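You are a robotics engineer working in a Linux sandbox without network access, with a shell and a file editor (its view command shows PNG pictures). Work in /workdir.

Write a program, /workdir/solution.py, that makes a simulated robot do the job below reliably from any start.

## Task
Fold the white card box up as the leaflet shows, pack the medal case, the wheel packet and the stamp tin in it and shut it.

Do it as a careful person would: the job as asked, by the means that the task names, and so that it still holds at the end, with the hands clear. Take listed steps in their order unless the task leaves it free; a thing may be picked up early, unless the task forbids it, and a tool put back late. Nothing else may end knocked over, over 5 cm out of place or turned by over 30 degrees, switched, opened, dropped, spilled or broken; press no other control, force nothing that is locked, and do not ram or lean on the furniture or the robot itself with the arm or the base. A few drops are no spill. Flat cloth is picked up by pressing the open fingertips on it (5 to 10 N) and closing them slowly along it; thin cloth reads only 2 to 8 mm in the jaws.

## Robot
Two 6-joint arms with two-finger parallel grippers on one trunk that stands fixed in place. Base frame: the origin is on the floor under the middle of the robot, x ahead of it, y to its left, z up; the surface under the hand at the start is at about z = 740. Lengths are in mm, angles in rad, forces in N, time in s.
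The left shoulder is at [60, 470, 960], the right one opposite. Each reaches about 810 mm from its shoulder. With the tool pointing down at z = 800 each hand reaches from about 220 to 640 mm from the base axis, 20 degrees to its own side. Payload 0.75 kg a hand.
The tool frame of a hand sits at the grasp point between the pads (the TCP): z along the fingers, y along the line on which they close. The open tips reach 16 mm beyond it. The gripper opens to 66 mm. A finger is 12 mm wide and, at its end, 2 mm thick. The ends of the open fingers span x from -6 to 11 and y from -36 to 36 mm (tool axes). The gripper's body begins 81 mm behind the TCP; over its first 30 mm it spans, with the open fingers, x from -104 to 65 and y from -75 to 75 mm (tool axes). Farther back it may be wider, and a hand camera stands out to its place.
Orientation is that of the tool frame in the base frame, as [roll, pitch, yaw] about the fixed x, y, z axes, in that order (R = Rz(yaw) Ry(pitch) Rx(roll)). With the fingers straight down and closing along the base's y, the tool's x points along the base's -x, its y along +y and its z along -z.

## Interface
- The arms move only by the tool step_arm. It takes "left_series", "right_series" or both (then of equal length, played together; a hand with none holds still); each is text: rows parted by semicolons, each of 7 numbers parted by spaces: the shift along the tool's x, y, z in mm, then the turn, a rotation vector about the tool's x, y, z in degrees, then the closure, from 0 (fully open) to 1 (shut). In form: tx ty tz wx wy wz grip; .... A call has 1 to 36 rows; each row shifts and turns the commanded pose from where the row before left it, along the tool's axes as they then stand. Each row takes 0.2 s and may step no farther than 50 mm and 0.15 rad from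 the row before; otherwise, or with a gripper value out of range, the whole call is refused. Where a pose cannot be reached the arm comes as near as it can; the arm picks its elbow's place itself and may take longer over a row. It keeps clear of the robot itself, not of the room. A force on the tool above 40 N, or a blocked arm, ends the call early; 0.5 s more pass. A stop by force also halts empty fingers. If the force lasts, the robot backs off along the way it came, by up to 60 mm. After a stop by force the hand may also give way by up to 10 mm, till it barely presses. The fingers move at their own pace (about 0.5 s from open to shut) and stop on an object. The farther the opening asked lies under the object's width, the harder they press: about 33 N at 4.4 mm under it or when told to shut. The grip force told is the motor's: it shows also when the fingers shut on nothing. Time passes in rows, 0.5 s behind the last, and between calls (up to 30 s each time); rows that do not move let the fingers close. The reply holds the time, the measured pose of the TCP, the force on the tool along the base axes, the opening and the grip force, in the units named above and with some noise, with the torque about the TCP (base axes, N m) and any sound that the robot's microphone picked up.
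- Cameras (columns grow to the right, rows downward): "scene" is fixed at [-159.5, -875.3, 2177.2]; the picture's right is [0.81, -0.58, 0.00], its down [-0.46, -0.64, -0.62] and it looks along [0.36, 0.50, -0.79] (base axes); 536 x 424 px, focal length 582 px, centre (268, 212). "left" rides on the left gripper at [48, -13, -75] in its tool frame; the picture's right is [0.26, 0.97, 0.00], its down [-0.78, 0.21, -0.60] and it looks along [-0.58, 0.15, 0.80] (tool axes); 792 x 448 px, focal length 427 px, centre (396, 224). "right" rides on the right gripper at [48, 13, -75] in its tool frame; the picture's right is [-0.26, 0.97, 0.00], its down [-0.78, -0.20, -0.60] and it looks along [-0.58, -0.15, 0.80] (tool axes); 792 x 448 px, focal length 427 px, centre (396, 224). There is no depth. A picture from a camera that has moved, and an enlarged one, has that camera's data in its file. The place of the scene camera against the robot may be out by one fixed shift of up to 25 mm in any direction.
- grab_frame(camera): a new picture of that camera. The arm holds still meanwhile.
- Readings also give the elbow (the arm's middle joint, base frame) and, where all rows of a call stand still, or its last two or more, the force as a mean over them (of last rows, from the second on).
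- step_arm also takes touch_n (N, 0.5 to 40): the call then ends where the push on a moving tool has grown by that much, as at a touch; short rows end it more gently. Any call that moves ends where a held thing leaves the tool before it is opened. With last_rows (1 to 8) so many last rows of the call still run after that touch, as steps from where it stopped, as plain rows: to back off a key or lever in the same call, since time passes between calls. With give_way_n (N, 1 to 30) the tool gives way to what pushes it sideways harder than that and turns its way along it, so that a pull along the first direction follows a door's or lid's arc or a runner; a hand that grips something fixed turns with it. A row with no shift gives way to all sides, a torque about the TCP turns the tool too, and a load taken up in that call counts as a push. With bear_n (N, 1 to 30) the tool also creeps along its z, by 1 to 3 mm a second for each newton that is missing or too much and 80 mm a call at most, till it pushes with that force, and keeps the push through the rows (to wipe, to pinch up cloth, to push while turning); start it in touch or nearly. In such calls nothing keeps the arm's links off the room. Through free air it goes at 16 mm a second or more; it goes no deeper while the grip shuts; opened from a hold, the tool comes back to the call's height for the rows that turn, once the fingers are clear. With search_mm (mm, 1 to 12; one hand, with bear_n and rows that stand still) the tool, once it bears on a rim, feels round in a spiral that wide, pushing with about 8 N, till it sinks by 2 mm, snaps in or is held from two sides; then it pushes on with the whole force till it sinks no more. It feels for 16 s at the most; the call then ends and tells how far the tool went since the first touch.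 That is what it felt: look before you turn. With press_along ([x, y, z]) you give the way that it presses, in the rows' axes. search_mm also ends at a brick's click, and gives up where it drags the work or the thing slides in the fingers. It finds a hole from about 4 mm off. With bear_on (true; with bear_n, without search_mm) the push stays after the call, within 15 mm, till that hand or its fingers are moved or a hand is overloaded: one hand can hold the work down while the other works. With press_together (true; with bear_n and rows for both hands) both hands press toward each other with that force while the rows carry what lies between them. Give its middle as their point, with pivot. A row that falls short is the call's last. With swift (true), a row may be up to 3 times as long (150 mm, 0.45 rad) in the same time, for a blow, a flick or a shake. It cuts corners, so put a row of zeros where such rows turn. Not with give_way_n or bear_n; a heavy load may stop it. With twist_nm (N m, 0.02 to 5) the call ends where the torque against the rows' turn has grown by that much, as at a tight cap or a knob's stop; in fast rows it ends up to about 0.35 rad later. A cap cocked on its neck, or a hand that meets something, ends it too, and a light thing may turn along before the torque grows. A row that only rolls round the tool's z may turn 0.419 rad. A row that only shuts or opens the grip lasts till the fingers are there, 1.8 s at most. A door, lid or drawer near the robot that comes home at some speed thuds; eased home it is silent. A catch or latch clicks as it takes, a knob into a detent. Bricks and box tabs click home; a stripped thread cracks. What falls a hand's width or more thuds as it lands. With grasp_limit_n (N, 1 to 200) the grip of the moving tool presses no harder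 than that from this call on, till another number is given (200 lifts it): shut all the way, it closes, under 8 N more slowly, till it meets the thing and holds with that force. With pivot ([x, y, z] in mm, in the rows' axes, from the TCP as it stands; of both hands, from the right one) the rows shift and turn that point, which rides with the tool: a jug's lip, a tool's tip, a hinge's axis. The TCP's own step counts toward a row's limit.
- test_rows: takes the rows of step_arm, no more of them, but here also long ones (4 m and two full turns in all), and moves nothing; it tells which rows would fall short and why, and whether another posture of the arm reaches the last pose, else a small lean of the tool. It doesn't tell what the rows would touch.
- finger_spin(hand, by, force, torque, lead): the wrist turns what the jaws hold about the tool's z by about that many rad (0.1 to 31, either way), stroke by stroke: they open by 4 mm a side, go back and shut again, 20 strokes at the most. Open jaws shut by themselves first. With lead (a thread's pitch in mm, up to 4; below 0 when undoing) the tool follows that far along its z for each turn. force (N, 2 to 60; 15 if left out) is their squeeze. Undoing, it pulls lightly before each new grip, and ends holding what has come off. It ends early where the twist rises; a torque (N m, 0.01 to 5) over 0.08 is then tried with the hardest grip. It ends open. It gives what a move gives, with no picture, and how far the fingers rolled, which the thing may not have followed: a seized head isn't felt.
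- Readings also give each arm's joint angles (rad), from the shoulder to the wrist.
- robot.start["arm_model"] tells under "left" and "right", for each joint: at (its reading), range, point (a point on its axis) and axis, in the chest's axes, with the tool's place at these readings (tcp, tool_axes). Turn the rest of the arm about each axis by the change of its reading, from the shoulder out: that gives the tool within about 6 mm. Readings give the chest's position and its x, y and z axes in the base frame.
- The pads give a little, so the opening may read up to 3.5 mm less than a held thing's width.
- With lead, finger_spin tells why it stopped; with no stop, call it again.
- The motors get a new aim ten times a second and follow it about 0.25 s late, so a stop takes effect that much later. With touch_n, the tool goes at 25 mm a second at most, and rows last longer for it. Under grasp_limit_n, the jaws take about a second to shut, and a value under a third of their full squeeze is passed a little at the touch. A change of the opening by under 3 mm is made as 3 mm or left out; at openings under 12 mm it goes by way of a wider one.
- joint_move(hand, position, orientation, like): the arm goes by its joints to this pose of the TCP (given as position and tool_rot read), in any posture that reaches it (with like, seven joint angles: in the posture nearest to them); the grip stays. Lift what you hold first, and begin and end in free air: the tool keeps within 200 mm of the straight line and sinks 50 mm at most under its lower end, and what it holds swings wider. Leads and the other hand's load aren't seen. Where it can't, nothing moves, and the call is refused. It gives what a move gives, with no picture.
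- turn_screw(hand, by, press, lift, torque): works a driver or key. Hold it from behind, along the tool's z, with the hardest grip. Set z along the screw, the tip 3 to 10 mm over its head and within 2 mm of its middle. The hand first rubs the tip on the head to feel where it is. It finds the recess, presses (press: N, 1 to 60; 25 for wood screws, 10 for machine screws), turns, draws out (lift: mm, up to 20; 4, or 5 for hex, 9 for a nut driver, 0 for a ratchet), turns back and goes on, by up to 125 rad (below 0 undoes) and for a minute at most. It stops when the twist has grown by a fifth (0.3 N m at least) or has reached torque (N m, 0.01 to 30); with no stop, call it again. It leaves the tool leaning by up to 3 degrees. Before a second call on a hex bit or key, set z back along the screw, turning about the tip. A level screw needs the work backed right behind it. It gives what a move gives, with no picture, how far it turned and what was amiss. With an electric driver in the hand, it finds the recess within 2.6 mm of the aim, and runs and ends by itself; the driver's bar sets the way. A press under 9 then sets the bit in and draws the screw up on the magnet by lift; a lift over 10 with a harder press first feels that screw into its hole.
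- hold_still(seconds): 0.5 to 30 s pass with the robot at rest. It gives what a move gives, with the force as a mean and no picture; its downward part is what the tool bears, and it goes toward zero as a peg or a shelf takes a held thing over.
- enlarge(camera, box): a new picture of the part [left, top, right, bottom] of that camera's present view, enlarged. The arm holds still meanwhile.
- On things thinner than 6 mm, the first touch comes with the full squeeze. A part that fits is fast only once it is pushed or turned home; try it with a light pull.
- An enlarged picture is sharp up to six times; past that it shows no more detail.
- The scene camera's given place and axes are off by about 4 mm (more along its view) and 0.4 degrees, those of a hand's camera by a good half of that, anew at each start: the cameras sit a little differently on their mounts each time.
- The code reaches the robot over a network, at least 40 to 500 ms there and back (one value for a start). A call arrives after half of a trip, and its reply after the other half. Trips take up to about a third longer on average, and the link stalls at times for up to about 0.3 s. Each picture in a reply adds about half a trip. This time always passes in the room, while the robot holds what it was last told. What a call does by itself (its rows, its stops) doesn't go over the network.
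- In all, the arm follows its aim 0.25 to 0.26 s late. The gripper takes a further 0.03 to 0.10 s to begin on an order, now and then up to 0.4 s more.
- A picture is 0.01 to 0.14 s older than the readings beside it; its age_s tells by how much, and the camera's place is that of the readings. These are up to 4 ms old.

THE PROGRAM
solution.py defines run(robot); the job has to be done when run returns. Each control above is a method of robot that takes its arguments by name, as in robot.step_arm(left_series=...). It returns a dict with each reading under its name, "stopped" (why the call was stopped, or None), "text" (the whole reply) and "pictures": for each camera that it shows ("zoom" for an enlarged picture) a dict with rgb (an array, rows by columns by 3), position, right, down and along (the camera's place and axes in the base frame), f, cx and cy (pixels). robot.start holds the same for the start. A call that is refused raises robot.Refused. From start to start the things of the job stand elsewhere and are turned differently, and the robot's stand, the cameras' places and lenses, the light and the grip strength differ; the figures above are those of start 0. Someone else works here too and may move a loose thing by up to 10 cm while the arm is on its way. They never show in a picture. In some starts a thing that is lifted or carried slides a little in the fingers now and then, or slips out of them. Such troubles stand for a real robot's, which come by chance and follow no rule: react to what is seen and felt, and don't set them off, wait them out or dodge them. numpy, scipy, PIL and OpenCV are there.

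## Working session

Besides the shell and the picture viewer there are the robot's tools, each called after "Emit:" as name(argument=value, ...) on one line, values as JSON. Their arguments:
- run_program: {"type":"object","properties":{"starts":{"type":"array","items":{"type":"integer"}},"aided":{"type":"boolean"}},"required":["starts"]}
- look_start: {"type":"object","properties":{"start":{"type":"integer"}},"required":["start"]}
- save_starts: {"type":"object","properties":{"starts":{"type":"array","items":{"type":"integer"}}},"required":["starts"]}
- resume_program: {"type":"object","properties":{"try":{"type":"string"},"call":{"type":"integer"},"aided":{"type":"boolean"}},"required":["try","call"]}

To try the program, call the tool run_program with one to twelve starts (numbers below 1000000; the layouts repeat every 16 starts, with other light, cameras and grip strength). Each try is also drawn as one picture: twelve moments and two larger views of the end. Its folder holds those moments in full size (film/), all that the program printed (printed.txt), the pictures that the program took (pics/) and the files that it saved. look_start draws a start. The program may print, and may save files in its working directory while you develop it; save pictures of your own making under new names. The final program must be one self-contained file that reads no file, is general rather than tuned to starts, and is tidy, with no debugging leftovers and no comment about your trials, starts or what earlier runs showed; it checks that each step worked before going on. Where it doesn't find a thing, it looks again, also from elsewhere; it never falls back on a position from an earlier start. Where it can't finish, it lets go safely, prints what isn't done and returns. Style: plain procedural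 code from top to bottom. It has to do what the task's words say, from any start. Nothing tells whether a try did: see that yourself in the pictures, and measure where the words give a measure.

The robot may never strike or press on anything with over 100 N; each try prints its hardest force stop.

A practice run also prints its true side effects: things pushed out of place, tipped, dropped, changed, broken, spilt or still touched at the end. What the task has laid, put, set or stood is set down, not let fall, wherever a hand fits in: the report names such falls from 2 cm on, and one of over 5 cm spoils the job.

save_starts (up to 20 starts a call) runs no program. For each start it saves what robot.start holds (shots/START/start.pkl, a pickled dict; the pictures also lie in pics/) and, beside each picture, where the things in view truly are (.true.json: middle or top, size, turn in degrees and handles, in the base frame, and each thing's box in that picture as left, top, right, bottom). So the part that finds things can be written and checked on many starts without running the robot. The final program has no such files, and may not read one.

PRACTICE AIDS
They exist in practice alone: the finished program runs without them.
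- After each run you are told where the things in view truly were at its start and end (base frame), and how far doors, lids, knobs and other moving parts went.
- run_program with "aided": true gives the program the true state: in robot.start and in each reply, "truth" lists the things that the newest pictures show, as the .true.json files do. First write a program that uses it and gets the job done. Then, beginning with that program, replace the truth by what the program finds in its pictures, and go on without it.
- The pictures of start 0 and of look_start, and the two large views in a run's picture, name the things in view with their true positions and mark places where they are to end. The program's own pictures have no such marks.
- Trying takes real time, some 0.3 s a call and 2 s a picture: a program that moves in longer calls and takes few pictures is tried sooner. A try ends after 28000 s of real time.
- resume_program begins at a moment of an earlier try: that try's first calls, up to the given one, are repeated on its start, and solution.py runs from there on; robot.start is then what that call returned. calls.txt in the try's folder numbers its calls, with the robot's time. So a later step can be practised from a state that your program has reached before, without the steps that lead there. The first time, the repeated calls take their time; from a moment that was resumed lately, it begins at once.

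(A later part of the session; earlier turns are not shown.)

```bash
cd /workdir/runs/091_start99 && python3 - <<'E'
import cv2,numpy as np
cv2.imwrite('/tmp/a.png',cv2.resize(np.vstack([cv2.imread('f_%d.jpg'%a) for a in (2180,2184,2185,2188)]),None,fx=.75,fy=.75,interpolation=cv2.INTER_AREA))
E
cd /workdir/runs; for d in 088_start* 090_start*; do echo $d $(grep -A14 'shut the lid' $d/log.txt | tail -6 | sed -E 's/^ +[0-9]+ //; s/[lr]\[[^]]*\] //g; s/ (65\.[0-9]|0\.0|66\.0)//g; s/ be[+-]=[0-9]+//g; s/ dx=-?[0-9]+//' | tr '\n' ';'); done
```

```text
088_start48 e[-9 -3 -7] e[-1 0 0] | dy=-2;e[-9 -3 -4] | l=72 dy=-4;e[-12 -10 -1] e[-1 -1 -2] | fl=112 l=68 dy=-11;e[-10 -10 6] F26 | l=72;e[-11 -7 -6] e[-1 1 1] | b=87 fl=89 l=89;e[-12 -7 -1] | b=90 fl=88 l=92;
088_start50 e[-4 -1 -3] 66.1 e[0 0 -1] |;e[-3 -1 0] 66.1 | l=68 dy=-2;e[-6 -8 4] 66.1 e[-2 0 -3] | fl=104 l=61 dy=-11;e[-6 -8 5] 66.1 | fl=113 l=72;e[-7 -4 -7] 66.1 e[0 1 0] | b=87 fl=89 l=90;e[-7 -4 -2] 66.1 | b=89 fl=87 l=93;
088_start52 e[-3 1 -1] e[0 1 0] | l=58;e[-1 0 2] | l=63 dy=-2;e[0 -4 8] e[0 -2 -3] | fl=91 l=55 dy=-10;e[-1 -5 7] | fl=116 l=69;e[-1 -2 -1] e[-1 2 0] | b=86 fl=92 l=83;e[-2 1 -2] | fl=85 l=95 dy=-7;
088_start53 e[-4 1 -2] 66.1 e[-1 0 0] |;e[-3 2 -1] 66.1 | l=67;e[-5 -4 4] 66.1 e[-3 -1 -1] | fl=96 l=61 dy=-7;e[-5 -3 1] 66.1 | fl=110 b=89 l=79;e[-5 -2 -4] 66.1 e[-2 0 0] | b=87 fl=90 l=87;e[-6 -1 -2] 66.1 | b=90 l=92 fl=88 dy=-5;
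088_start54 e[1 -1 0] e[2 -1 0] |;e[1 1 0] | l=66;e[0 -11 7] e[4 -1 0] | fl=105 l=58 dy=-14;e[0 -12 10] | fl=116 l=68;e[1 -6 4] e[1 0 1] | fl=91 b=86 l=80 dy=-11;e[-2 -5 -2] | b=90 l=92 fl=88 dy=-8;
088_start57 e[2 0 -2] e[-1 1 1] |;e[1 1 -2] | l=69;e[3 -6 4] e[-1 1 -1] | fl=101 l=62 dy=-8;e[2 -7 5] | fl=114 l=73;e[2 -1 0] e[0 2 1] | b=86 fl=92 l=83;e[3 -1 -1] | l=95 fl=85 dy=-6;
088_start59 e[-2 0 -1] e[-1 0 1] |;e[-1 2 -1] | l=67;e[-2 -5 5] e[-1 -1 -3] | fl=97 l=60 dy=-7;e[-3 -6 2] | fl=112 l=75;e[-3 -1 -3] e[-3 1 0] | b=87 fl=91 l=85 dy=-5;e[-4 0 -3] | l=95 fl=85;
088_start61 e[0 0 1] e[-2 1 0] |;e[1 0 0] | l=67;e[1 -5 7] e[-2 1 -2] | fl=98 l=59 dy=-5;e[0 -6 5] | fl=113 l=74;e[0 -2 0] e[-3 3 0] | b=86 fl=92 l=83;e[-1 0 -1] | l=95 fl=85;
088_start62 e[1 0 -2] e[2 0 2] |;e[1 1 -2] | l=69;e[-2 -11 4] e[4 1 1] | fl=112 l=61 dy=-14;e[0 -10 12] | fl=116 l=64;e[0 -6 1] e[2 0 2] | b=86 fl=92 l=81;e[-1 -4 -2] | fl=85 l=95;
088_start72 e[-1 0 -2] 66.1 e[0 0 0] |;e[0 1 0] 66.1 | l=65;e[-1 -4 5] 66.1 e[-2 -2 -3] | fl=95 l=59 dy=-6;e[-1 -6 4] 66.1 | fl=112 l=73;e[-2 -2 -2] 66.1 e[-2 1 -1] | b=86 fl=91 l=84;e[-2 0 -3] 66.1 | l=94 fl=85;
090_start108 e[-1 -1 -2] e[-3 1 0] |;e[-1 -1 0] | l=68;e[-4 -9 6] e[-2 1 -3] | fl=105 l=60 dy=-12;e[-4 -9 7] | fl=115 l=70;e[-5 -7 0] e[-3 1 0] | b=86 fl=92 l=83;e[-5 -6 -2] | b=88 fl=85 l=94;
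090_start109 e[0 0 -1] e[2 0 1] | dy=0;e[0 0 0] | l=67;e[-4 -11 7] e[2 0 -2] | fl=106 l=60 dy=-12;e[-3 -12 8] F24 | fl=115 l=70;e[-3 -8 -4] e[1 2 1] | b=87 fl=90 l=88;e[-4 -6 -2] | l=95 fl=85 dy=-10;
090_start110 e[1 1 -1] e[-3 0 0] |;e[2 2 -1] | l=67;e[2 -2 6] e[-3 -1 -3] | fl=94 l=59 dy=-5;e[2 -4 4] | fl=110 l=73;e[2 0 -2] e[-2 1 0] | b=87 fl=91 l=85;e[1 2 -2] | l=95 fl=85;
090_start111 e[-1 0 -3] e[0 1 -1] |;e[-1 2 -2] | l=68;e[-2 -4 5] e[0 -1 -2] | fl=97 l=61 dy=-6;e[-2 -5 2] | fl=110 l=77;e[-1 -2 -4] e[-1 1 0] | b=87 fl=90 l=88;e[-2 -1 -2] | b=89 l=94 fl=86;
090_start115 e[-2 1 -4] e[2 -1 1] |;e[-1 2 -1] | l=68;e[-2 -3 3] e[-1 1 -2] | fl=102 l=62 dy=-5;e[-2 -4 3] | fl=112 l=74;e[-2 -1 -5] e[0 0 0] | b=87 fl=90 l=88;e[-3 0 -2] | l=94 fl=86;
090_start99 e[-3 -3 -1] e[0 -1 0] | l=59 dy=-2;e[-4 -1 0] | l=66;e[-10 -10 3] e[-1 -1 -2] | fl=110 l=62 dy=-12;e[-9 -12 9] F25 | fl=117 l=67 dy=-15;e[-9 -9 -3] e[-1 0 0] | b=87 fl=91 l=86;e[-9 -6 -2] | fl=85 l=95;
```

View /tmp/a.png

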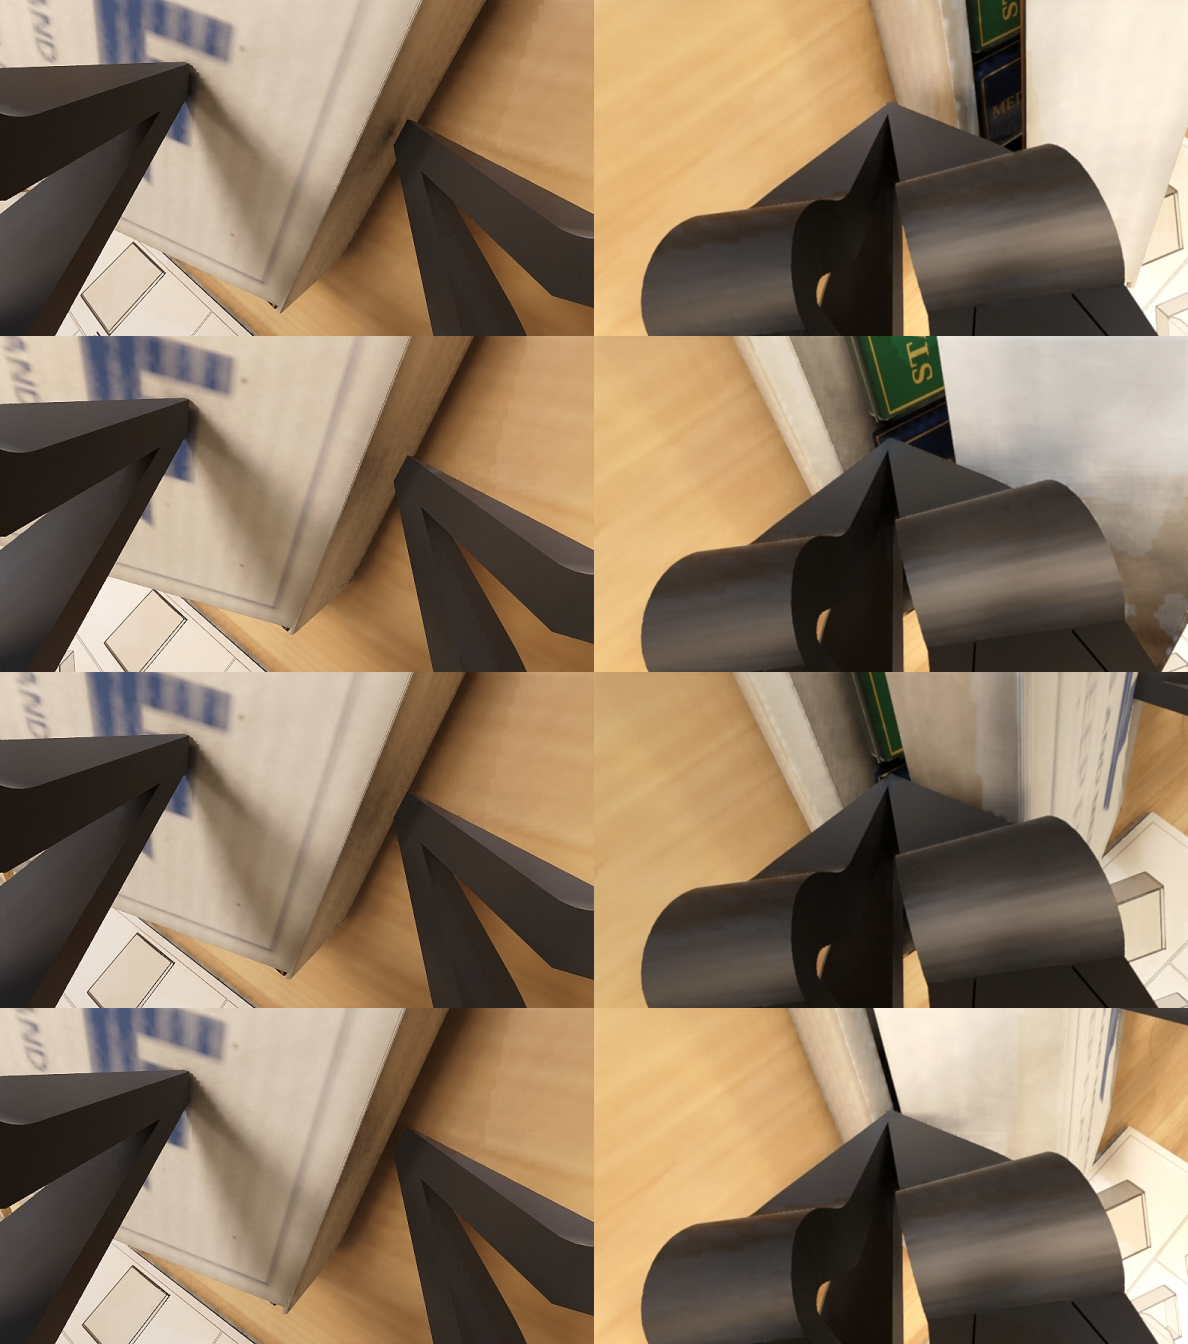

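```bash
cd /workdir && cat src/b_model.py && sed -n '/^def fit_box/,$p' src/d_shape.py && sed -n 1,75p src/e_plan.py
```

```text
# ---------------------------------------------------------------- the card blank
# Box frame: origin on the table under the middle of the base, y toward the lid, z up.

CARD = 3.0


def mirrored(outline):
    return [(-x, y) for x, y in outline][::-1]


def symmetric(half):
    return half + mirrored(half)


SIDE_WALL = [(86.6, -78.2), (134.6, -78.2), (134.6, 78.2), (86.6, 78.2)]
FRONT_EAR = [(89.9, -138.6), (122.4, -138.6), (132.4, -118.8), (132.4, -78.2), (89.9, -78.2)]
BACK_EAR = [(89.9, 78.2), (132.4, 78.2), (132.4, 113.7), (122.4, 133.6), (89.9, 133.6)]
WING = [(81.9, 136.4), (89.5, 137.5), (97.8, 142.8), (105.8, 151.6), (113.8, 163.8), (121.9, 179.8),
        (121.9, 260.6), (81.9, 276.4)]
SLOT = [(29.2, -77.8), (29.2, -73.2), (66.2, -73.2), (66.2, -77.8)]
# name: the panel it hangs on, a point on the crease, the crease's direction, the outline when flat
PANELS = {
    'base': (None, None, None, symmetric([(86.6, -81.5), (86.6, 81.7)])),
    'side+': ('base', (86.6, 0), (0, -1), SIDE_WALL),
    'side-': ('base', (-86.6, 0), (0, 1), mirrored(SIDE_WALL)),
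    'front ear+': ('side+', (0, -78.2), (-1, 0), FRONT_EAR),
    'front ear-': ('side-', (0, -78.2), (-1, 0), mirrored(FRONT_EAR)),
    'back ear+': ('side+', (0, 78.2), (1, 0), BACK_EAR),
    'back ear-': ('side-', (0, 78.2), (1, 0), mirrored(BACK_EAR)),
    'front': ('base', (0, -81.5), (-1, 0), symmetric([(88, -129.5), (88, -88.5), (86.3, -81.5)])),
    'top': ('front', (0, -129.5), (-1, 0), symmetric([(83.6, -136.3), (83.6, -129.5)])),
    'inner': ('top', (0, -136.3), (-1, 0), symmetric([(29.6, -182.8), (32.2, -185.8), (63, -185.8), (65.3, -182.8),
                                                      (80.5, -182.8), (83.6, -143), (83.6, -136.3)])),
    'back': ('base', (0, 81.7), (1, 0), symmetric([(86.5, 81.7), (86.5, 129.7)])),
    'lid': ('back', (0, 129.7), (1, 0), symmetric([(82.6, 129.7), (82.6, 282.8)])),
    'wing+': ('lid', (81.9, 0), (0, -1), WING),
    'wing-': ('lid', (-81.9, 0), (0, 1), mirrored(WING)),
    'flap': ('lid', (0, 282.8), (1, 0), symmetric([(77, 282.8), (65, 322.8)])),
}
NAMES = list(PANELS)


def panel_frames(folds):
    """Rotation and shift of each panel in the box frame, for fold angles in degrees."""
    frames = {}
    for name, (parent, point, direction, _) in PANELS.items():
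        if parent is None:
            R, c = rot_x(-np.radians(folds.get('tilt', 0.0))), vec(*PANELS['lid'][1], 0)
            frames[name] = R, c - R @ c + CARD / 2 * UP
            continue
        R, t = frames[parent]
        a, c = np.radians(folds.get(name, 0.0)), vec(*point, 0)
        Q = rot_x(a * direction[0]) if direction[0] else rot_y(a * direction[1])
        frames[name] = R @ Q, t + R @ (c - Q @ c)
    return frames


def within(outline, points):
    x, y = points[..., 0], points[..., 1]
    result = np.zeros(x.shape, bool)
    for (x0, y0), (x1, y1) in zip(outline, outline[1:] + outline[:1]):
        if y0 != y1:
            result ^= ((y0 > y) != (y1 > y)) & (x < (x1 - x0) * (y - y0) / (y1 - y0) + x0)
    return result


def panel_at(points):
    """The number of the panel at each point of the flat blank; -1 where there is none."""
    return np.max([np.where(within(panel[3], points), k, -1) for k, panel in enumerate(PANELS.values())], axis=0)


def edge_samples():
    """Points along all panel edges: panel, place, outward normal, crease (0 where cut), whether beside a slit."""
    rows = []
    for index, name in enumerate(NAMES):
        for outline in [PANELS[name][3]] + ([SLOT, mirrored(SLOT)] if name == 'base' else []):
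            for a, b in zip(np.array(outline), np.array(outline[1:] + outline[:1])):
                length = np.linalg.norm(b - a)
                d, count = (b - a) / length, int((length - 2) / 4)
                rows += [[index, *(a + d * (1 + (k + 0.5) / count * (length - 2))), 0, d[1], -d[0], 0]
                         for k in range(count)]
    rows = np.array(rows)
    place, normal = rows[:, 1:4], rows[:, 4:]
    panel, beside = rows[:, 0].astype(int), panel_at(place + normal)
    cut = (beside < 0) | within(SLOT, np.c_[np.abs((place + normal)[:, 0]), (place + normal)[:, 1]])
    return panel, place, normal, np.where(cut, 0, np.maximum(panel, beside)), panel_at(place + 6 * normal) >= 0


EDGE_PANEL, EDGE_PLACE, EDGE_NORMAL, EDGE_CREASE, EDGE_SLIT = edge_samples()
EDGE_CUT = EDGE_CREASE == 0
PANEL_MAP = panel_at(np.moveaxis(np.mgrid[-330:330, -330:330], 0, -1) + 0.5)


def box_frame(box):
    """Rotation and origin of the box frame for a box at (x, y, yaw)."""
    return rot_z(box[2]), vec(box[0], box[1], TABLE)
def fit_box(views):
    """Set the box's place and folds to what these views show, staying with what was expected where they show nothing."""
    expected, low, high = shape_limits(len(views))
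    sharp = [read_clues(view) for view in views]
    clues = [(camera, [1.5 * cv2.GaussianBlur(each, (0, 0), 1.5) for each in lines], card) for camera, lines, card in sharp]
    way = dict(zip(['x', 'y', 'yaw', *FOLDS, 'dx', 'dy'], np.eye(len(expected))))
    placing = np.array([way['x'], way['y'], 0.4 * way['yaw'], way['dx'], way['dy']])
    folding = np.array([0.4 * way['tilt'], 0.4 * (way['tilt'] + way['lid']), 0.4 * way['back'], 0.4 * way['lid'],
                        way['back'] - 1.3 * way['lid'], way['back'] - way['lid'], 0.4 * way['lid'] - 1.6 * way['flap'],
                        way['front'] - 2 * way['top'], *list(way.values())[6:-2]])
    both = np.vstack([placing, folding[~folding[:, low == high].any(1)]])
    firmness = 15 * (1 + 3 * way['back'] - way['x'] - way['y'] - way['yaw'])

    def score(shape):
        inside = np.clip(shape, low, high)
        return shape_match(inside, clues) - firmness @ np.log1p(np.abs(shape - expected) / 4) - 9 * np.abs(shape - inside).sum()

    def scan(shape, name, step):
        k = way[name].argmax()
        return [shape + (angle - shape[k]) * way[name] for angle in (shape[k], expected[k], *np.arange(low[k], high[k], step))]

    def refold(shape):
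        for name in FOLDS:
            shape = max(scan(shape, name, 4), key=score)
        return climb(score, shape, both, (4, 2))

    def settle(shape):
        for first, second in (('back', 'lid'), ('front', 'top')):
            near = sorted([b for a in scan(shape, first, 11)[2:] for b in scan(a, second, 15)[2:]], key=score)[-3:]
            pair = np.array([way[first], way[second], way[first] - 1.5 * way[second]])
            shape = max([shape] + [climb(score, each, pair, (5, 2.5)) for each in near], key=score)
        return refold(shape)

    def moved(step, turns):
        grid = [expected + vec(step * x, step * y, turn) @ placing[:3] for x in range(-6, 7) for y in range(-7, 8)
                for turn in turns]
        return climb(score, max(grid, key=score), placing, (12, 6, 3, 1.5))

    best = settle(max(refold(expected), refold(moved(5, [0])), key=score))
    if np.abs(best - expected)[:2].max() > 7 or np.abs(best - expected).max() > 18:
        best = max(best, settle(moved(22, range(-75, 76, 25))), key=score)
        for hop in (10 * way['y'], -10 * way['y'], 7 * way['x'], -7 * way['x']):
            best = max(best, settle(best + hop), key=score)
    clues = sharp
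    state['box'], state['folds'] = unfold(np.clip(climb(score, best, both, (1, 0.5)), low, high))


# ---------------------------------------------------------------- choosing postures that reach and keep clear
# A pose is (TCP, tool axes, opening, push): the push is the force that the finger tips are to exert there.

NO_PUSH = np.zeros(3)
# The hand as balls (x, y, z, radius) in the tool frame; a finger's y counts from its pad.
PALM = np.array([[x, y, -83, 21] for x in (-21, 21) for y in (-59, -20, 20, 59)]
                + [[46, 0, -80, 24], [-62, 0, -113, 27], [-88, 0, -113, 27],
                   [0, 0, -125, 44], [0, 0, -165, 38], [0, 0, -200, 42]], float)
FINGER = np.array([[x, y, z, y] for xs, y, z in (((0, 7), 3, 11), ((-3, 7), 6, -2), ((-7, 8), 8.5, -14),
                                                   ((-9, 9), 11, -28), ((-8, 8), 14, -46)) for x in xs], float)
PLATFORM = (np.eye(3), np.zeros(3), vec(-400, -600, 783), vec(175, 600, 833))
SHOULDERS = (np.eye(3), np.zeros(3), vec(-400, -560, 833), vec(140, 560, 1030))
PANEL_LOW = np.array([[*np.min(panel[3], 0), -CARD / 2] for panel in PANELS.values()])
PANEL_HIGH = np.array([[*np.max(panel[3], 0), CARD / 2] for panel in PANELS.values()])
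EASY, HARD = 12.0, 40.0                     # costs up to which a plan is good, and is still tried


def lean(degrees, heading):
    """The way the fingers point when they lean from straight down toward the level direction heading."""
    a = np.radians(degrees)
    return np.sin(a) * heading - np.cos(a) * UP


def level(degrees):
    return vec(np.cos(np.radians(degrees)), np.sin(np.radians(degrees)), 0)


def at(tip, T, opening=0.0, push=NO_PUSH):
    """Pose with the middle between the finger tips at tip and tool axes T, all in the box frame."""
    R, origin = box_frame(state['box'])
    return origin + R @ (tip - TIP * T[:, 2]), R @ T, opening, R @ push


def lowest_corner(T):
    """From the middle of a finger's end to its lowest corner."""
    return (3.5 - 5.5 * np.clip(T[2, 0] / 0.05, -1, 1)) * T[:, 0]


def pad_at(point, T, facing, opening, push=NO_PUSH):
    """Pose with the lowest corner of the pad that looks along facing at point."""
    return at(point + np.sign(facing @ T[:, 1]) * opening / 2 * T[:, 1] - lowest_corner(T), T, opening, push)


def backed(pose, distance, opening=None):
    """The pose drawn back along the fingers, pushing on nothing."""
    return pose[0] - distance * pose[1][:, 2], pose[1], pose[2] if opening is None else opening, NO_PUSH


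def raised(pose, height):
    return pose[0] + height * UP, pose[1], pose[2], NO_PUSH


def balls(hand, q, opening):
    """The arm from the elbow on as balls (x, y, z, radius) in the base frame; the fingers come last."""
    p, R = forward(hand, q)
    finger = FINGER + [0, opening / 2, 0, 0]
    local = np.vstack([PALM, finger, finger * [1, -1, 1, 1]])
    elbow = shoulder(hand) + rot_z(-SIDE[hand] * q[0]) @ rot_y(q[1]) @ vec(60, 0, 300)
    arm = elbow + np.outer([0, 0.2, 0.4, 0.6, 0.8], p - WRIST * R[:, 2] - elbow)
    return np.column_stack([np.vstack([arm, p + local[:, :3] @ R.T]), np.append(np.full(5, 42.0), local[:, 3])])


def standing(Q, t):
    return (Q[:, 2, 2] < 0.99) | (t[:, 2] > 12 + CARD)


def card_shape(folds, touched=(), berth=-2.0):
    """The panels' axes and origins in the box frame, and how far the fingers are to keep off each."""
    Q, t = (np.array(each) for each in zip(*panel_frames({**state['folds'], **folds}).values()))
    return Q, t, np.where(standing(Q, t) & ~np.isin(NAMES, touched), berth, -99.0)


def room_blocks():
```

```bash
cd /workdir && python3 - <<'E'
def sub(f,a,b):
    s=open(f).read(); assert s.count(a)==1,(f,a,s.count(a)); open(f,'w').write(s.replace(a,b))
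sub('src/i_job.py','''    move_both({pusher: [closing_pose(90, 69, 4, 3)], stop: [front_tip(-70, 56, 30, 4)]}, step=3)
    move(pusher, closing_pose(90, 81, 4, 6), step=3)
    move_both({pusher: [closing_pose(90, 81, 0, 6)], stop: [front_tip(-80, 62, 30), front_tip(-95, 70, 35)]}, step=3)
    move(pusher, closing_pose(90, 92, 0, 10), step=3)
    wait(20)
    state['folds'].update(back=90.0, lid=90.0, flap=90.0)
''','''    move_both({pusher: [closing_pose(90, 69, FORTH, 3)], stop: [front_tip(-70, 56, 30, 4)]}, step=3)
    # The box slides along with the hand that pushes it, so the guiding hand keeps its distance from that hand.
    guide = np.clip(miss(pusher)[1], -10, 10) - 68
    move_both({pusher: [closing_pose(90, 81, FORTH, 6)], stop: [front_tip(guide, 56, 30, 4)]}, step=3)
    move_both({pusher: [closing_pose(90, 84, 0, 7)], stop: [front_tip(guide - 12, 56, 30), front_tip(-100, 66, 35)]}, step=2)
    move(pusher, closing_pose(90, 92, 0, 10), step=3)
    if miss(pusher)[2] < 7:
        wait(20)
        state['folds'].update(back=90.0, lid=90.0, flap=90.0)
    else:
        state['folds'].update(back=50.0, lid=42.0, flap=55.0)
''')
sub('src/i_job.py',"stop: [backed(front_tip(-95, 70, 35), 60)]","stop: [backed(front_tip(-100, 66, 35), 60)]")
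sub('src/f_motion.py','''def tip_rates(''','''def miss(hand):
    """From where the finger tips are to be to where they are, in the box's axes."""
    return (tips(pose_now(hand)) - tips(pose_aimed(hand))) @ box_frame(state['box'])[0]


def tip_rates(''')
sub('src/i_job.py',"felt = (tips(pose_now(hand)) - tips(pose_aimed(hand)))[2]","felt = miss(hand)[2]")
E
grep -n "miss\b\|tips(pose_now" src/*.py; cd tool; cat >> x_99.py <<'E'
_shut_lid=shut_lid
def shut_lid(k):
    global FORTH
    FORTH=DBG['forth']; _shut_lid(k)
E
./mk.py from=90:99:25 x=x_99.py forth=2
```

```text
src/f_motion.py:37:def miss(hand):
src/f_motion.py:39:    return (tips(pose_now(hand)) - tips(pose_aimed(hand))) @ box_frame(state['box'])[0]
src/f_motion.py:161:        lag = tips(pose_aimed(hand)) - tips(pose_now(hand))
src/h_skills.py:296:        state['goods'][name] = vec(*tips(pose_now(hand))[:2], goal[2], end[3])
src/i_job.py:40:    felt = miss(hand)[2]
src/i_job.py:388:    guide = np.clip(miss(pusher)[1], -10, 10) - 68
src/i_job.py:392:    if miss(pusher)[2] < 7:
resume 090_start99 ['627', '1986.2', 's', 'hold_still'] 1986.2
```

Emit:
resume_program(try="089_start99", call=674, aided=true)

```text
start 99: the program ran to its end; ended at 2253 s after 33 calls; force stops 0; side effects: none; picture: runs/092_start99/film.png
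truly, at the start (base frame, mm): white card box middle [440.0, -101.0, 741.0], turned -5.0 degrees; medal case middle [295.0, -312.0, 750.0], turned 61.0 degrees; white card box inside top [440.0, -99.0, 743.0], turned -5.0 degrees; wheel packet middle [620.0, 256.0, 750.0], turned -31.0 degrees; stamp tin middle [438.0, -396.0, 749.0], turned 29.0 degrees; white card box inner wall middle [427.0, -260.0, 741.0], turned to 0.0 degrees (shut 90.0, open 0.0); white card box left back ear middle [338.0, 13.0, 741.0], turned to 0.0 degrees (shut 90.0, open 0.0); white card box wall top middle [429.0, -234.0, 741.0], turned to -0.0 degrees (shut 90.0, open 0.0); white card box left lid wing middle [357.0, 116.0, 741.0], turned to 0.0 degrees (shut 90.0, open 0.0); white card box front wall middle [431.0, -206.0, 741.0], turned to -0.0 degrees (shut 90.0, open 0.0); white card box right front ear middle [541.0, -217.0, 741.0], turned to -0.0 degrees (shut 90.0, open 0.0); white card box left side middle [329.0, -92.0, 741.0], turned to 0.0 degrees (shut 90.0, open 0.0); white card box left front ear middle [321.0, -199.0, 741.0], turned to -0.0 degrees (shut 90.0, open 0.0); white card box back wall middle [448.0, 5.0, 741.0], turned to -0.0 degrees (shut 90.0, open 0.0); white card box lid middle [457.0, 105.0, 741.0], turned to 0.0 degrees (shut 90.0, open 0.0); white card box lid flap middle [464.0, 200.0, 741.0], turned to 0.0 degrees (shut 90.0, open 0.0)
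truly, at the end (base frame, mm): white card box wall top middle [396.0, -90.0, 790.0], turned to 80.6 degrees (shut 90.0, open 0.0); white card box front wall middle [394.0, -93.0, 766.0], turned to 89.5 degrees (shut 90.0, open 0.0); white card box inner wall middle [397.0, -87.0, 767.0], turned to 98.5 degrees (shut 90.0, open 0.0)
truly, parts that move: white card box inner wall turns from 90 (shut) to 0 (open) degrees: 0 at the start, 0 to 98.5 on the way, 98.5 at the end; white card box left back ear turns from 90 (shut) to 0 (open) degrees: 0 at the start, 0 to 98.6 on the way, 91 at the end; white card box wall top turns from 90 (shut) to 0 (open) degrees: -0 at the start, -0 to 80.6 on the way, 80.6 at the end; white card box left lid wing turns from 90 (shut) to 0 (open) degrees: 0 at the start, 0 to 93.7 on the way, 93.7 at the end; white card box front wall turns from 90 (shut) to 0 (open) degrees: -0 at the start, -0 to 89.5 on the way, 89.5 at the end; white card box right front ear turns from 90 (shut) to 0 (open) degrees: -0 at the start, -0 to 89.9 on the way, 89.6 at the end; white card box left side turns from 90 (shut) to 0 (open) degrees: 0 at the start, 0 to 89.7 on the way, 89.7 at the end; white card box left front ear turns from 90 (shut) to 0 (open) degrees: -0 at the start, -0 to 89.7 on the way, 89.6 at the end
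```

```bash
cd /workdir/runs && sed -n '13,$p' $(ls -d 0*_start99 | tail -1)/log.txt
```

```text
    2174 l[4 75 67] e[-3 -7 1] 65.9 r[3 -85 42] e[0 1 -1] 0.0 | b=90 l=34
    2176 l[3 61 54] e[-1 0 -2] 65.9 | l=60 be+=90
    2179 l[3 61 54] e[-1 0 -2] 65.9 r[3 -110 56] e[-2 1 -1] 0.0 |
    2180 l[3 59 49] e[1 3 0] 65.9 | l=66
    2183 l[3 59 49] e[2 0 7] 65.9 r[4 -72 56] e[0 0 -1] 0.0 | fl=92 l=58 dy=-3
    2184 l[3 57 40] e[3 0 10] 65.9 r[3 -70 56] e[-2 -1 -2] 0.0 | fl=105 l=67
    2188 l[3 57 38] e[1 2 -3] 65.9 r[4 -102 66] e[-3 0 -1] 0.0 | b=87 fl=90 l=89 be-=91
    2190 l[3 57 31] e[1 2 -2] 65.9 | l=95 fl=85
    2217 l[3 104 95] e[-1 0 -1] 65.9 r[3 -136 115] e[-4 1 0] 0.0 |
    2222 l[-28 165 247] e[-1 0 1] 65.9 |
    2227 r[14 -167 247] e[-2 1 -2] 65.5 |
  > b=89 l=94 w+=58 w-=62 fl=70 y=-18 TRUE fl:85 be-:91 w-:94 w+:88
    2249 l[-281 386 254] e[2 -1 3] 65.9 | dy=0
    2253 r[91 -434 254] e[-2 3 -1] 65.5 |
end t=2253 real 169
```

```bash
cd /workdir && python3 - <<'E'
def sub(f,a,b):
    s=open(f).read(); assert s.count(a)==1,(f,a,s.count(a)); open(f,'w').write(s.replace(a,b))
sub('src/i_job.py',"stop: [front_tip(-88, 42, 45), front_tip(-108, 56, 32)]}, step=3)","\n               stop: [front_tip(-88, 42, 45), front_tip(-110, 56, 40), front_tip(-110, 100, 36)]}, step=4)")
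sub('src/i_job.py',"stop: [front_tip(-70, 56, 30, 4)]}, step=3)","\n               stop: [front_tip(-88, 89, 36), front_tip(-78, 80, 36, 2), front_tip(-67, 75, 36, 4)]}, step=3)")
sub('src/i_job.py',"stop: [front_tip(guide, 56, 30, 4)]","stop: [front_tip(guide, 56, 36, 4)]")
sub('src/i_job.py',"front_tip(guide - 12, 56, 30), front_tip(-100, 66, 35)","front_tip(guide - 12, 56, 36), front_tip(-100, 66, 36)")
sub('src/i_job.py',"backed(front_tip(-100, 66, 35), 60)","backed(front_tip(-100, 66, 36), 60)")
s=open('src/i_job.py').read().replace(', \n',',\n'); open('src/i_job.py','w').write(s)
E
cd tool; ./mk.py from=90:99:25 x=x_99.py forth=2
```

```text
resume 090_start99 ['627', '1986.2', 's', 'hold_still'] 1986.2
```

Emit:
resume_program(try="089_start99", call=674, aided=true)

```text
start 99: the program ran to its end; ended at 2257 s after 33 calls; force stops 0; side effects: none; picture: runs/093_start99/film.png
truly, at the start (base frame, mm): white card box middle [440.0, -101.0, 741.0], turned -5.0 degrees; medal case middle [295.0, -312.0, 750.0], turned 61.0 degrees; white card box inside top [440.0, -99.0, 743.0], turned -5.0 degrees; wheel packet middle [620.0, 256.0, 750.0], turned -31.0 degrees; stamp tin middle [438.0, -396.0, 749.0], turned 29.0 degrees; white card box inner wall middle [427.0, -260.0, 741.0], turned to 0.0 degrees (shut 90.0, open 0.0); white card box left back ear middle [338.0, 13.0, 741.0], turned to 0.0 degrees (shut 90.0, open 0.0); white card box wall top middle [429.0, -234.0, 741.0], turned to -0.0 degrees (shut 90.0, open 0.0); white card box left lid wing middle [357.0, 116.0, 741.0], turned to 0.0 degrees (shut 90.0, open 0.0); white card box front wall middle [431.0, -206.0, 741.0], turned to -0.0 degrees (shut 90.0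, open 0.0); white card box right front ear middle [541.0, -217.0, 741.0], turned to -0.0 degrees (shut 90.0, open 0.0); white card box left side middle [329.0, -92.0, 741.0], turned to 0.0 degrees (shut 90.0, open 0.0); white card box left front ear middle [321.0, -199.0, 741.0], turned to -0.0 degrees (shut 90.0, open 0.0); white card box back wall middle [448.0, 5.0, 741.0], turned to -0.0 degrees (shut 90.0, open 0.0); white card box lid middle [457.0, 105.0, 741.0], turned to 0.0 degrees (shut 90.0, open 0.0); white card box lid flap middle [464.0, 200.0, 741.0], turned to 0.0 degrees (shut 90.0, open 0.0)
truly, at the end (base frame, mm): white card box wall top middle [396.0, -88.0, 790.0], turned to 80.6 degrees (shut 90.0, open 0.0); white card box front wall middle [394.0, -91.0, 766.0], turned to 89.5 degrees (shut 90.0, open 0.0); white card box inner wall middle [397.0, -85.0, 767.0], turned to 98.5 degrees (shut 90.0, open 0.0)
truly, parts that move: white card box inner wall turns from 90 (shut) to 0 (open) degrees: 0 at the start, 0 to 98.5 on the way, 98.5 at the end; white card box left back ear turns from 90 (shut) to 0 (open) degrees: 0 at the start, 0 to 98.6 on the way, 92.6 at the end; white card box wall top turns from 90 (shut) to 0 (open) degrees: -0 at the start, -0 to 80.6 on the way, 80.6 at the end; white card box left lid wing turns from 90 (shut) to 0 (open) degrees: 0 at the start, 0 to 93.7 on the way, 93.7 at the end; white card box front wall turns from 90 (shut) to 0 (open) degrees: -0 at the start, -0 to 89.5 on the way, 89.5 at the end; white card box right front ear turns from 90 (shut) to 0 (open) degrees: -0 at the start, -0 to 89.9 on the way, 89.9 at the end; white card box left side turns from 90 (shut) to 0 (open) degrees: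 0 at the start, 0 to 89.7 on the way, 89.7 at the end; white card box left front ear turns from 90 (shut) to 0 (open) degrees: -0 at the start, -0 to 89.7 on the way, 89.6 at the end
```

```bash
cd /workdir/runs && sed -n '13,$p' $(ls -d 0*_start99 | tail -1)/log.txt
```

```text
    2174 l[4 75 67] e[-4 -6 1] 65.9 r[3 -85 42] e[0 1 -1] 0.0 | b=90 l=33
    2176 l[3 61 54] e[-2 0 -1] 65.9 | l=60 be+=90
    2181 l[3 61 54] e[-1 0 1] 65.9 r[4 -112 100] e[0 0 -2] 0.0 | l=58
    2182 l[3 59 49] e[-1 2 0] 65.9 | l=66
    2187 l[3 59 49] e[-1 0 2] 65.9 r[4 -69 75] e[0 0 -1] 0.0 | fl=104 l=64 dy=-2
    2189 l[3 57 40] e[-1 0 6] 65.9 r[4 -70 56] e[-2 0 -1] 0.0 | fl=107 l=72
    2193 l[3 57 38] e[-3 1 -6] 65.9 r[3 -102 66] e[-2 0 -1] 0.0 | b=88 fl=88 l=92 be-=93
    2194 l[3 57 31] e[-2 0 -2] 65.9 | b=90 be+=93 be-=95
    2221 l[3 104 95] e[-2 -2 1] 65.9 r[3 -137 115] e[-2 -1 -1] 0.0 | b=88 be+=90 be-=93 l=95 fl=85
    2226 l[-28 165 247] e[-2 -1 0] 65.9 |
    2231 r[14 -167 247] e[1 -1 -1] 65.5 |
  > b=88 l=94 w+=68 w-=61 fl=69 TRUE be-:93 fl:85 w-:94 w+:88
    2254 l[-281 384 254] e[0 -2 1] 65.9 | dy=0
    2257 r[91 -435 254] e[-1 0 0] 65.5 |
end t=2257 real 145
```

```bash
cd /workdir && python3 - <<'E'
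def sub(f,a,b):
    s=open(f).read(); assert s.count(a)==1,(f,a,s.count(a)); open(f,'w').write(s.replace(a,b))
sub('src/i_job.py',"front_tip(-110, 100, 36)","front_tip(-110, 108, 36)")
sub('src/i_job.py',"front_tip(-88, 89, 36), front_tip(-78, 80, 36, 2), front_tip(-67, 75, 36, 4)","front_tip(-88, 97, 36), front_tip(-78, 87, 36, 2), front_tip(-67, 82, 36, 4)")
sub('src/i_job.py',"-10, 10) - 68","-10, 10) - 70")
E
cd tool; ./mk.py from=90:99:25 x=x_99.py forth=2
```

```text
resume 090_start99 ['627', '1986.2', 's', 'hold_still'] 1986.2
```

Emit:
resume_program(try="089_start99", call=674, aided=true)

```text
start 99: the program ran to its end; ended at 2256 s after 33 calls; force stops 0; side effects: none; picture: runs/094_start99/film.png
truly, at the start (base frame, mm): white card box middle [440.0, -101.0, 741.0], turned -5.0 degrees; medal case middle [295.0, -312.0, 750.0], turned 61.0 degrees; white card box inside top [440.0, -99.0, 743.0], turned -5.0 degrees; wheel packet middle [620.0, 256.0, 750.0], turned -31.0 degrees; stamp tin middle [438.0, -396.0, 749.0], turned 29.0 degrees; white card box inner wall middle [427.0, -260.0, 741.0], turned to 0.0 degrees (shut 90.0, open 0.0); white card box left back ear middle [338.0, 13.0, 741.0], turned to 0.0 degrees (shut 90.0, open 0.0); white card box wall top middle [429.0, -234.0, 741.0], turned to -0.0 degrees (shut 90.0, open 0.0); white card box left lid wing middle [357.0, 116.0, 741.0], turned to 0.0 degrees (shut 90.0, open 0.0); white card box front wall middle [431.0, -206.0, 741.0], turned to -0.0 degrees (shut 90.0, open 0.0); white card box right front ear middle [541.0, -217.0, 741.0], turned to -0.0 degrees (shut 90.0, open 0.0); white card box left side middle [329.0, -92.0, 741.0], turned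 to 0.0 degrees (shut 90.0, open 0.0); white card box left front ear middle [321.0, -199.0, 741.0], turned to -0.0 degrees (shut 90.0, open 0.0); white card box back wall middle [448.0, 5.0, 741.0], turned to -0.0 degrees (shut 90.0, open 0.0); white card box lid middle [457.0, 105.0, 741.0], turned to 0.0 degrees (shut 90.0, open 0.0); white card box lid flap middle [464.0, 200.0, 741.0], turned to 0.0 degrees (shut 90.0, open 0.0)
truly, at the end (base frame, mm): white card box wall top middle [396.0, -87.0, 790.0], turned to 80.6 degrees (shut 90.0, open 0.0); white card box front wall middle [394.0, -90.0, 766.0], turned to 89.5 degrees (shut 90.0, open 0.0); white card box inner wall middle [397.0, -83.0, 767.0], turned to 98.5 degrees (shut 90.0, open 0.0)
truly, parts that move: white card box inner wall turns from 90 (shut) to 0 (open) degrees: 0 at the start, 0 to 98.5 on the way, 98.5 at the end; white card box left back ear turns from 90 (shut) to 0 (open) degrees: 0 at the start, 0 to 98.6 on the way, 89.7 at the end; white card box wall top turns from 90 (shut) to 0 (open) degrees: -0 at the start, -0 to 80.6 on the way, 80.6 at the end; white card box left lid wing turns from 90 (shut) to 0 (open) degrees: 0 at the start, 0 to 93.7 on the way, 92.7 at the end; white card box front wall turns from 90 (shut) to 0 (open) degrees: -0 at the start, -0 to 89.5 on the way, 89.5 at the end; white card box right front ear turns from 90 (shut) to 0 (open) degrees: -0 at the start, -0 to 89.9 on the way, 89.9 at the end; white card box left side turns from 90 (shut) to 0 (open) degrees: 0 at the start, 0 to 89.7 on the way, 89.7 at the end; white card box left front ear turns from 90 (shut) to 0 (open) degrees: -0 at the start, -0 to 89.7 on the way, 89.6 at the end
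```

```bash
cd /workdir/runs && sed -n '13,$p' $(ls -d 0*_start99 | tail -1)/log.txt
```

```text
    2174 l[4 75 67] e[-4 -6 1] 65.9 r[3 -85 42] e[0 1 -2] 0.0 | b=90 l=34
    2176 l[3 61 54] e[-2 0 -1] 65.9 | l=59 be+=90
    2181 l[3 61 54] e[-1 1 0] 65.9 r[4 -112 108] e[-1 0 -2] 0.0 |
    2182 l[3 59 49] e[-1 3 0] 65.9 | l=66
    2187 l[3 59 49] e[-2 -1 0] 65.9 r[4 -69 82] e[-1 1 0] 0.0 | fl=99 b=86 l=74 be-=93 dy=-2
    2189 l[3 57 40] e[-1 -1 2] 65.9 r[4 -73 56] e[-4 2 0] 0.0 | l=82 be-=89
    2193 l[3 57 38] e[-3 0 -6] 65.9 r[3 -102 66] e[-3 0 -1] 0.0 | b=87 l=93 fl=87 dy=-0
    2194 l[3 57 31] e[-3 0 -2] 65.9 | l=95 fl=85
    2221 l[3 104 95] e[-2 -1 0] 65.9 r[3 -137 115] e[-4 0 0] 0.0 |
    2226 l[-28 165 247] e[-1 0 1] 65.9 |
    2231 r[14 -167 247] e[-2 1 -2] 65.5 |
  > b=88 l=95 w-=60 fl=69 TRUE fl:85 be-:90 w-:93
    2253 l[-281 383 254] e[1 -1 2] 65.9 |
    2256 r[91 -437 254] e[-2 4 -1] 65.5 |
end t=2256 real 183
```

```bash
cd /workdir && python3 - <<'E'
def sub(f,a,b,n=1):
    s=open(f).read(); assert s.count(a)==n,(f,a,s.count(a)); open(f,'w').write(s.replace(a,b))
sub('src/i_job.py',"front_tip(-110, 108, 36)","front_tip(-110, 114, 36)")
sub('src/i_job.py',"front_tip(-88, 97, 36), front_tip(-78, 87, 36, 2), front_tip(-67, 82, 36, 4)","front_tip(-86, 102, 36), front_tip(-76, 90, 36, 2), front_tip(-66, 83, 36, 4)")
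sub('src/i_job.py',"closing_pose(90, 69,","closing_pose(90, LIDAT,",2)
sub('src/i_job.py',"FORTH","2",2)
sub('tool/x_99.py',"FORTH","LIDAT",2)
E
cd tool; ./mk.py from=90:99:25 x=x_99.py forth=72
```

```text
resume 090_start99 ['627', '1986.2', 's', 'hold_still'] 1986.2
```

Emit:
resume_program(try="089_start99", call=674, aided=true)

```text
start 99: the program ran to its end; ended at 2257 s after 33 calls; force stops 0; side effects: none; picture: runs/095_start99/film.png
truly, at the start (base frame, mm): white card box middle [440.0, -101.0, 741.0], turned -5.0 degrees; medal case middle [295.0, -312.0, 750.0], turned 61.0 degrees; white card box inside top [440.0, -99.0, 743.0], turned -5.0 degrees; wheel packet middle [620.0, 256.0, 750.0], turned -31.0 degrees; stamp tin middle [438.0, -396.0, 749.0], turned 29.0 degrees; white card box inner wall middle [427.0, -260.0, 741.0], turned to 0.0 degrees (shut 90.0, open 0.0); white card box left back ear middle [338.0, 13.0, 741.0], turned to 0.0 degrees (shut 90.0, open 0.0); white card box wall top middle [429.0, -234.0, 741.0], turned to -0.0 degrees (shut 90.0, open 0.0); white card box left lid wing middle [357.0, 116.0, 741.0], turned to 0.0 degrees (shut 90.0, open 0.0); white card box front wall middle [431.0, -206.0, 741.0], turned to -0.0 degrees (shut 90.0, open 0.0); white card box right front ear middle [541.0, -217.0, 741.0], turned to -0.0 degrees (shut 90.0, open 0.0); white card box left side middle [329.0, -92.0, 741.0], turned to 0.0 degrees (shut 90.0, open 0.0); white card box left front ear middle [321.0, -199.0, 741.0], turned to -0.0 degrees (shut 90.0, open 0.0); white card box back wall middle [448.0, 5.0, 741.0], turned to -0.0 degrees (shut 90.0, open 0.0); white card box lid middle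 [457.0, 105.0, 741.0], turned to 0.0 degrees (shut 90.0, open 0.0); white card box lid flap middle [464.0, 200.0, 741.0], turned to 0.0 degrees (shut 90.0, open 0.0)
truly, at the end (base frame, mm): white card box wall top middle [395.0, -87.0, 790.0], turned to 80.6 degrees (shut 90.0, open 0.0); white card box front wall middle [394.0, -90.0, 766.0], turned to 89.5 degrees (shut 90.0, open 0.0); white card box inner wall middle [397.0, -83.0, 767.0], turned to 98.5 degrees (shut 90.0, open 0.0)
truly, parts that move: white card box inner wall turns from 90 (shut) to 0 (open) degrees: 0 at the start, 0 to 98.5 on the way, 98.5 at the end; white card box left back ear turns from 90 (shut) to 0 (open) degrees: 0 at the start, 0 to 98.6 on the way, 89.7 at the end; white card box wall top turns from 90 (shut) to 0 (open) degrees: -0 at the start, -0 to 80.6 on the way, 80.6 at the end; white card box left lid wing turns from 90 (shut) to 0 (open) degrees: 0 at the start, 0 to 93.7 on the way, 92.7 at the end; white card box front wall turns from 90 (shut) to 0 (open) degrees: -0 at the start, -0 to 89.5 on the way, 89.5 at the end; white card box right front ear turns from 90 (shut) to 0 (open) degrees: -0 at the start, -0 to 89.9 on the way, 89.9 at the end; white card box left side turns from 90 (shut) to 0 (open) degrees: 0 at the start, 0 to 89.7 on the way, 89.7 at the end; white card box left front ear turns from 90 (shut) to 0 (open) degrees: -0 at the start, -0 to 89.7 on the way, 89.6 at the end
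```

```bash
cd /workdir/runs && sed -n '15,$p' $(ls -d 0*_start99 | tail -1)/log.txt
```

```text
    2182 l[3 61 54] e[0 0 -1] 65.9 r[4 -112 114] e[-1 -1 -2] 0.0 |
    2183 l[3 58 47] e[0 2 0] 65.9 | l=69
    2188 l[3 58 47] e[-1 -3 1] 65.9 r[4 -68 83] e[0 0 0] 0.0 | fl=102 b=85 l=76 be-=89 dy=-4
    2190 l[3 57 40] e[-2 0 0] 65.9 r[3 -75 56] e[-3 1 -1] 0.0 | fl=92 l=84 dy=-0
    2194 l[3 57 38] e[-2 -1 -7] 65.9 r[3 -102 66] e[-2 0 -2] 0.0 | b=87 l=93 fl=87
    2196 l[3 57 31] e[-2 0 -2] 65.9 | l=95 fl=85
    2223 l[3 104 95] e[-2 -1 -1] 65.9 r[4 -137 115] e[-3 1 -2] 0.0 |
    2228 l[-28 165 247] e[-1 -1 2] 65.9 |
    2233 r[14 -167 247] e[-1 1 -2] 65.5 |
  > b=88 l=94 w+=68 w-=61 fl=69 TRUE fl:85 be-:90 w-:93 w+:88
    2253 l[-280 383 254] e[1 -1 2] 65.9 |
    2257 r[92 -437 254] e[-1 3 -2] 65.5 |
end t=2257 real 179
```

```bash
cd /workdir/tool; sed -i "s/LIDAT=DBG\['forth'\]/LIDAT=68 if k else DBG['forth']/" x_99.py; ./mk.py from=90:99:25 x=x_99.py forth=77
```

```text
resume 090_start99 ['627', '1986.2', 's', 'hold_still'] 1986.2
```

Emit:
resume_program(try="089_start99", call=674, aided=true)

```text
start 99: the program ran to its end; ended at 2450 s after 75 calls; force stops 0; side effects: none; picture: runs/096_start99/film.png
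truly, at the start (base frame, mm): white card box middle [440.0, -101.0, 741.0], turned -5.0 degrees; medal case middle [295.0, -312.0, 750.0], turned 61.0 degrees; white card box inside top [440.0, -99.0, 743.0], turned -5.0 degrees; wheel packet middle [620.0, 256.0, 750.0], turned -31.0 degrees; stamp tin middle [438.0, -396.0, 749.0], turned 29.0 degrees; white card box inner wall middle [427.0, -260.0, 741.0], turned to 0.0 degrees (shut 90.0, open 0.0); white card box left back ear middle [338.0, 13.0, 741.0], turned to 0.0 degrees (shut 90.0, open 0.0); white card box wall top middle [429.0, -234.0, 741.0], turned to -0.0 degrees (shut 90.0, open 0.0); white card box left lid wing middle [357.0, 116.0, 741.0], turned to 0.0 degrees (shut 90.0, open 0.0); white card box front wall middle [431.0, -206.0, 741.0], turned to -0.0 degrees (shut 90.0, open 0.0); white card box right front ear middle [541.0, -217.0, 741.0], turned to -0.0 degrees (shut 90.0, open 0.0); white card box left side middle [329.0, -92.0, 741.0], turned to 0.0 degrees (shut 90.0, open 0.0); white card box left front ear middle [321.0, -199.0, 741.0], turned to -0.0 degrees (shut 90.0, open 0.0); white card box back wall middle [448.0, 5.0, 741.0], turned to -0.0 degrees (shut 90.0, open 0.0); white card box lid middle [457.0, 105.0, 741.0], turned to 0.0 degrees (shut 90.0, open 0.0); white card box lid flap middle [464.0, 200.0, 741.0], turned to 0.0 degrees (shut 90.0, open 0.0)
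truly, at the end (base frame, mm): white card box middle [439.0, -30.0, 741.0], turned -26.0 degrees; wheel packet middle [434.0, 8.0, 753.0], turned -23.0 degrees; stamp tin middle [404.0, -36.0, 752.0], turned 154.0 degrees; white card box left lid wing middle [395.0, 67.0, 850.0], turned to 87.9 degrees (shut 90.0, open 0.0); white card box wall top middle [404.0, -101.0, 790.0], turned to 80.8 degrees (shut 90.0, open 0.0); white card box front wall middle [403.0, -103.0, 766.0], turned to 89.5 degrees (shut 90.0, open 0.0); white card box inner wall middle [406.0, -97.0, 767.0], turned to 98.2 degrees (shut 90.0, open 0.0); white card box left front ear middle [353.0, -75.0, 766.0], turned to 89.6 degrees (shut 90.0, open 0.0)
truly, parts that move: white card box inner wall turns from 90 (shut) to 0 (open) degrees: 0 at the start, 0 to 98.5 on the way, 98.2 at the end; white card box left back ear turns from 90 (shut) to 0 (open) degrees: 0 at the start, 0 to 104.4 on the way, 88.7 at the end; white card box wall top turns from 90 (shut) to 0 (open) degrees: -0 at the start, -0 to 80.8 on the way, 80.8 at the end; white card box left lid wing turns from 90 (shut) to 0 (open) degrees: 0 at the start, 0 to 93.7 on the way, 87.9 at the end; white card box front wall turns from 90 (shut) to 0 (open) degrees: -0 at the start, -0 to 90.5 on the way, 89.5 at the end; white card box right front ear turns from 90 (shut) to 0 (open) degrees: -0 at the start, -0 to 89.9 on the way, 89.9 at the end; white card box left side turns from 90 (shut) to 0 (open) degrees: 0 at the start, 0 to 89 on the way, 89 at the end; white card box left front ear turns from 90 (shut) to 0 (open) degrees: -0 at the start, -0 to 90.8 on the way, 89.6 at the end
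```

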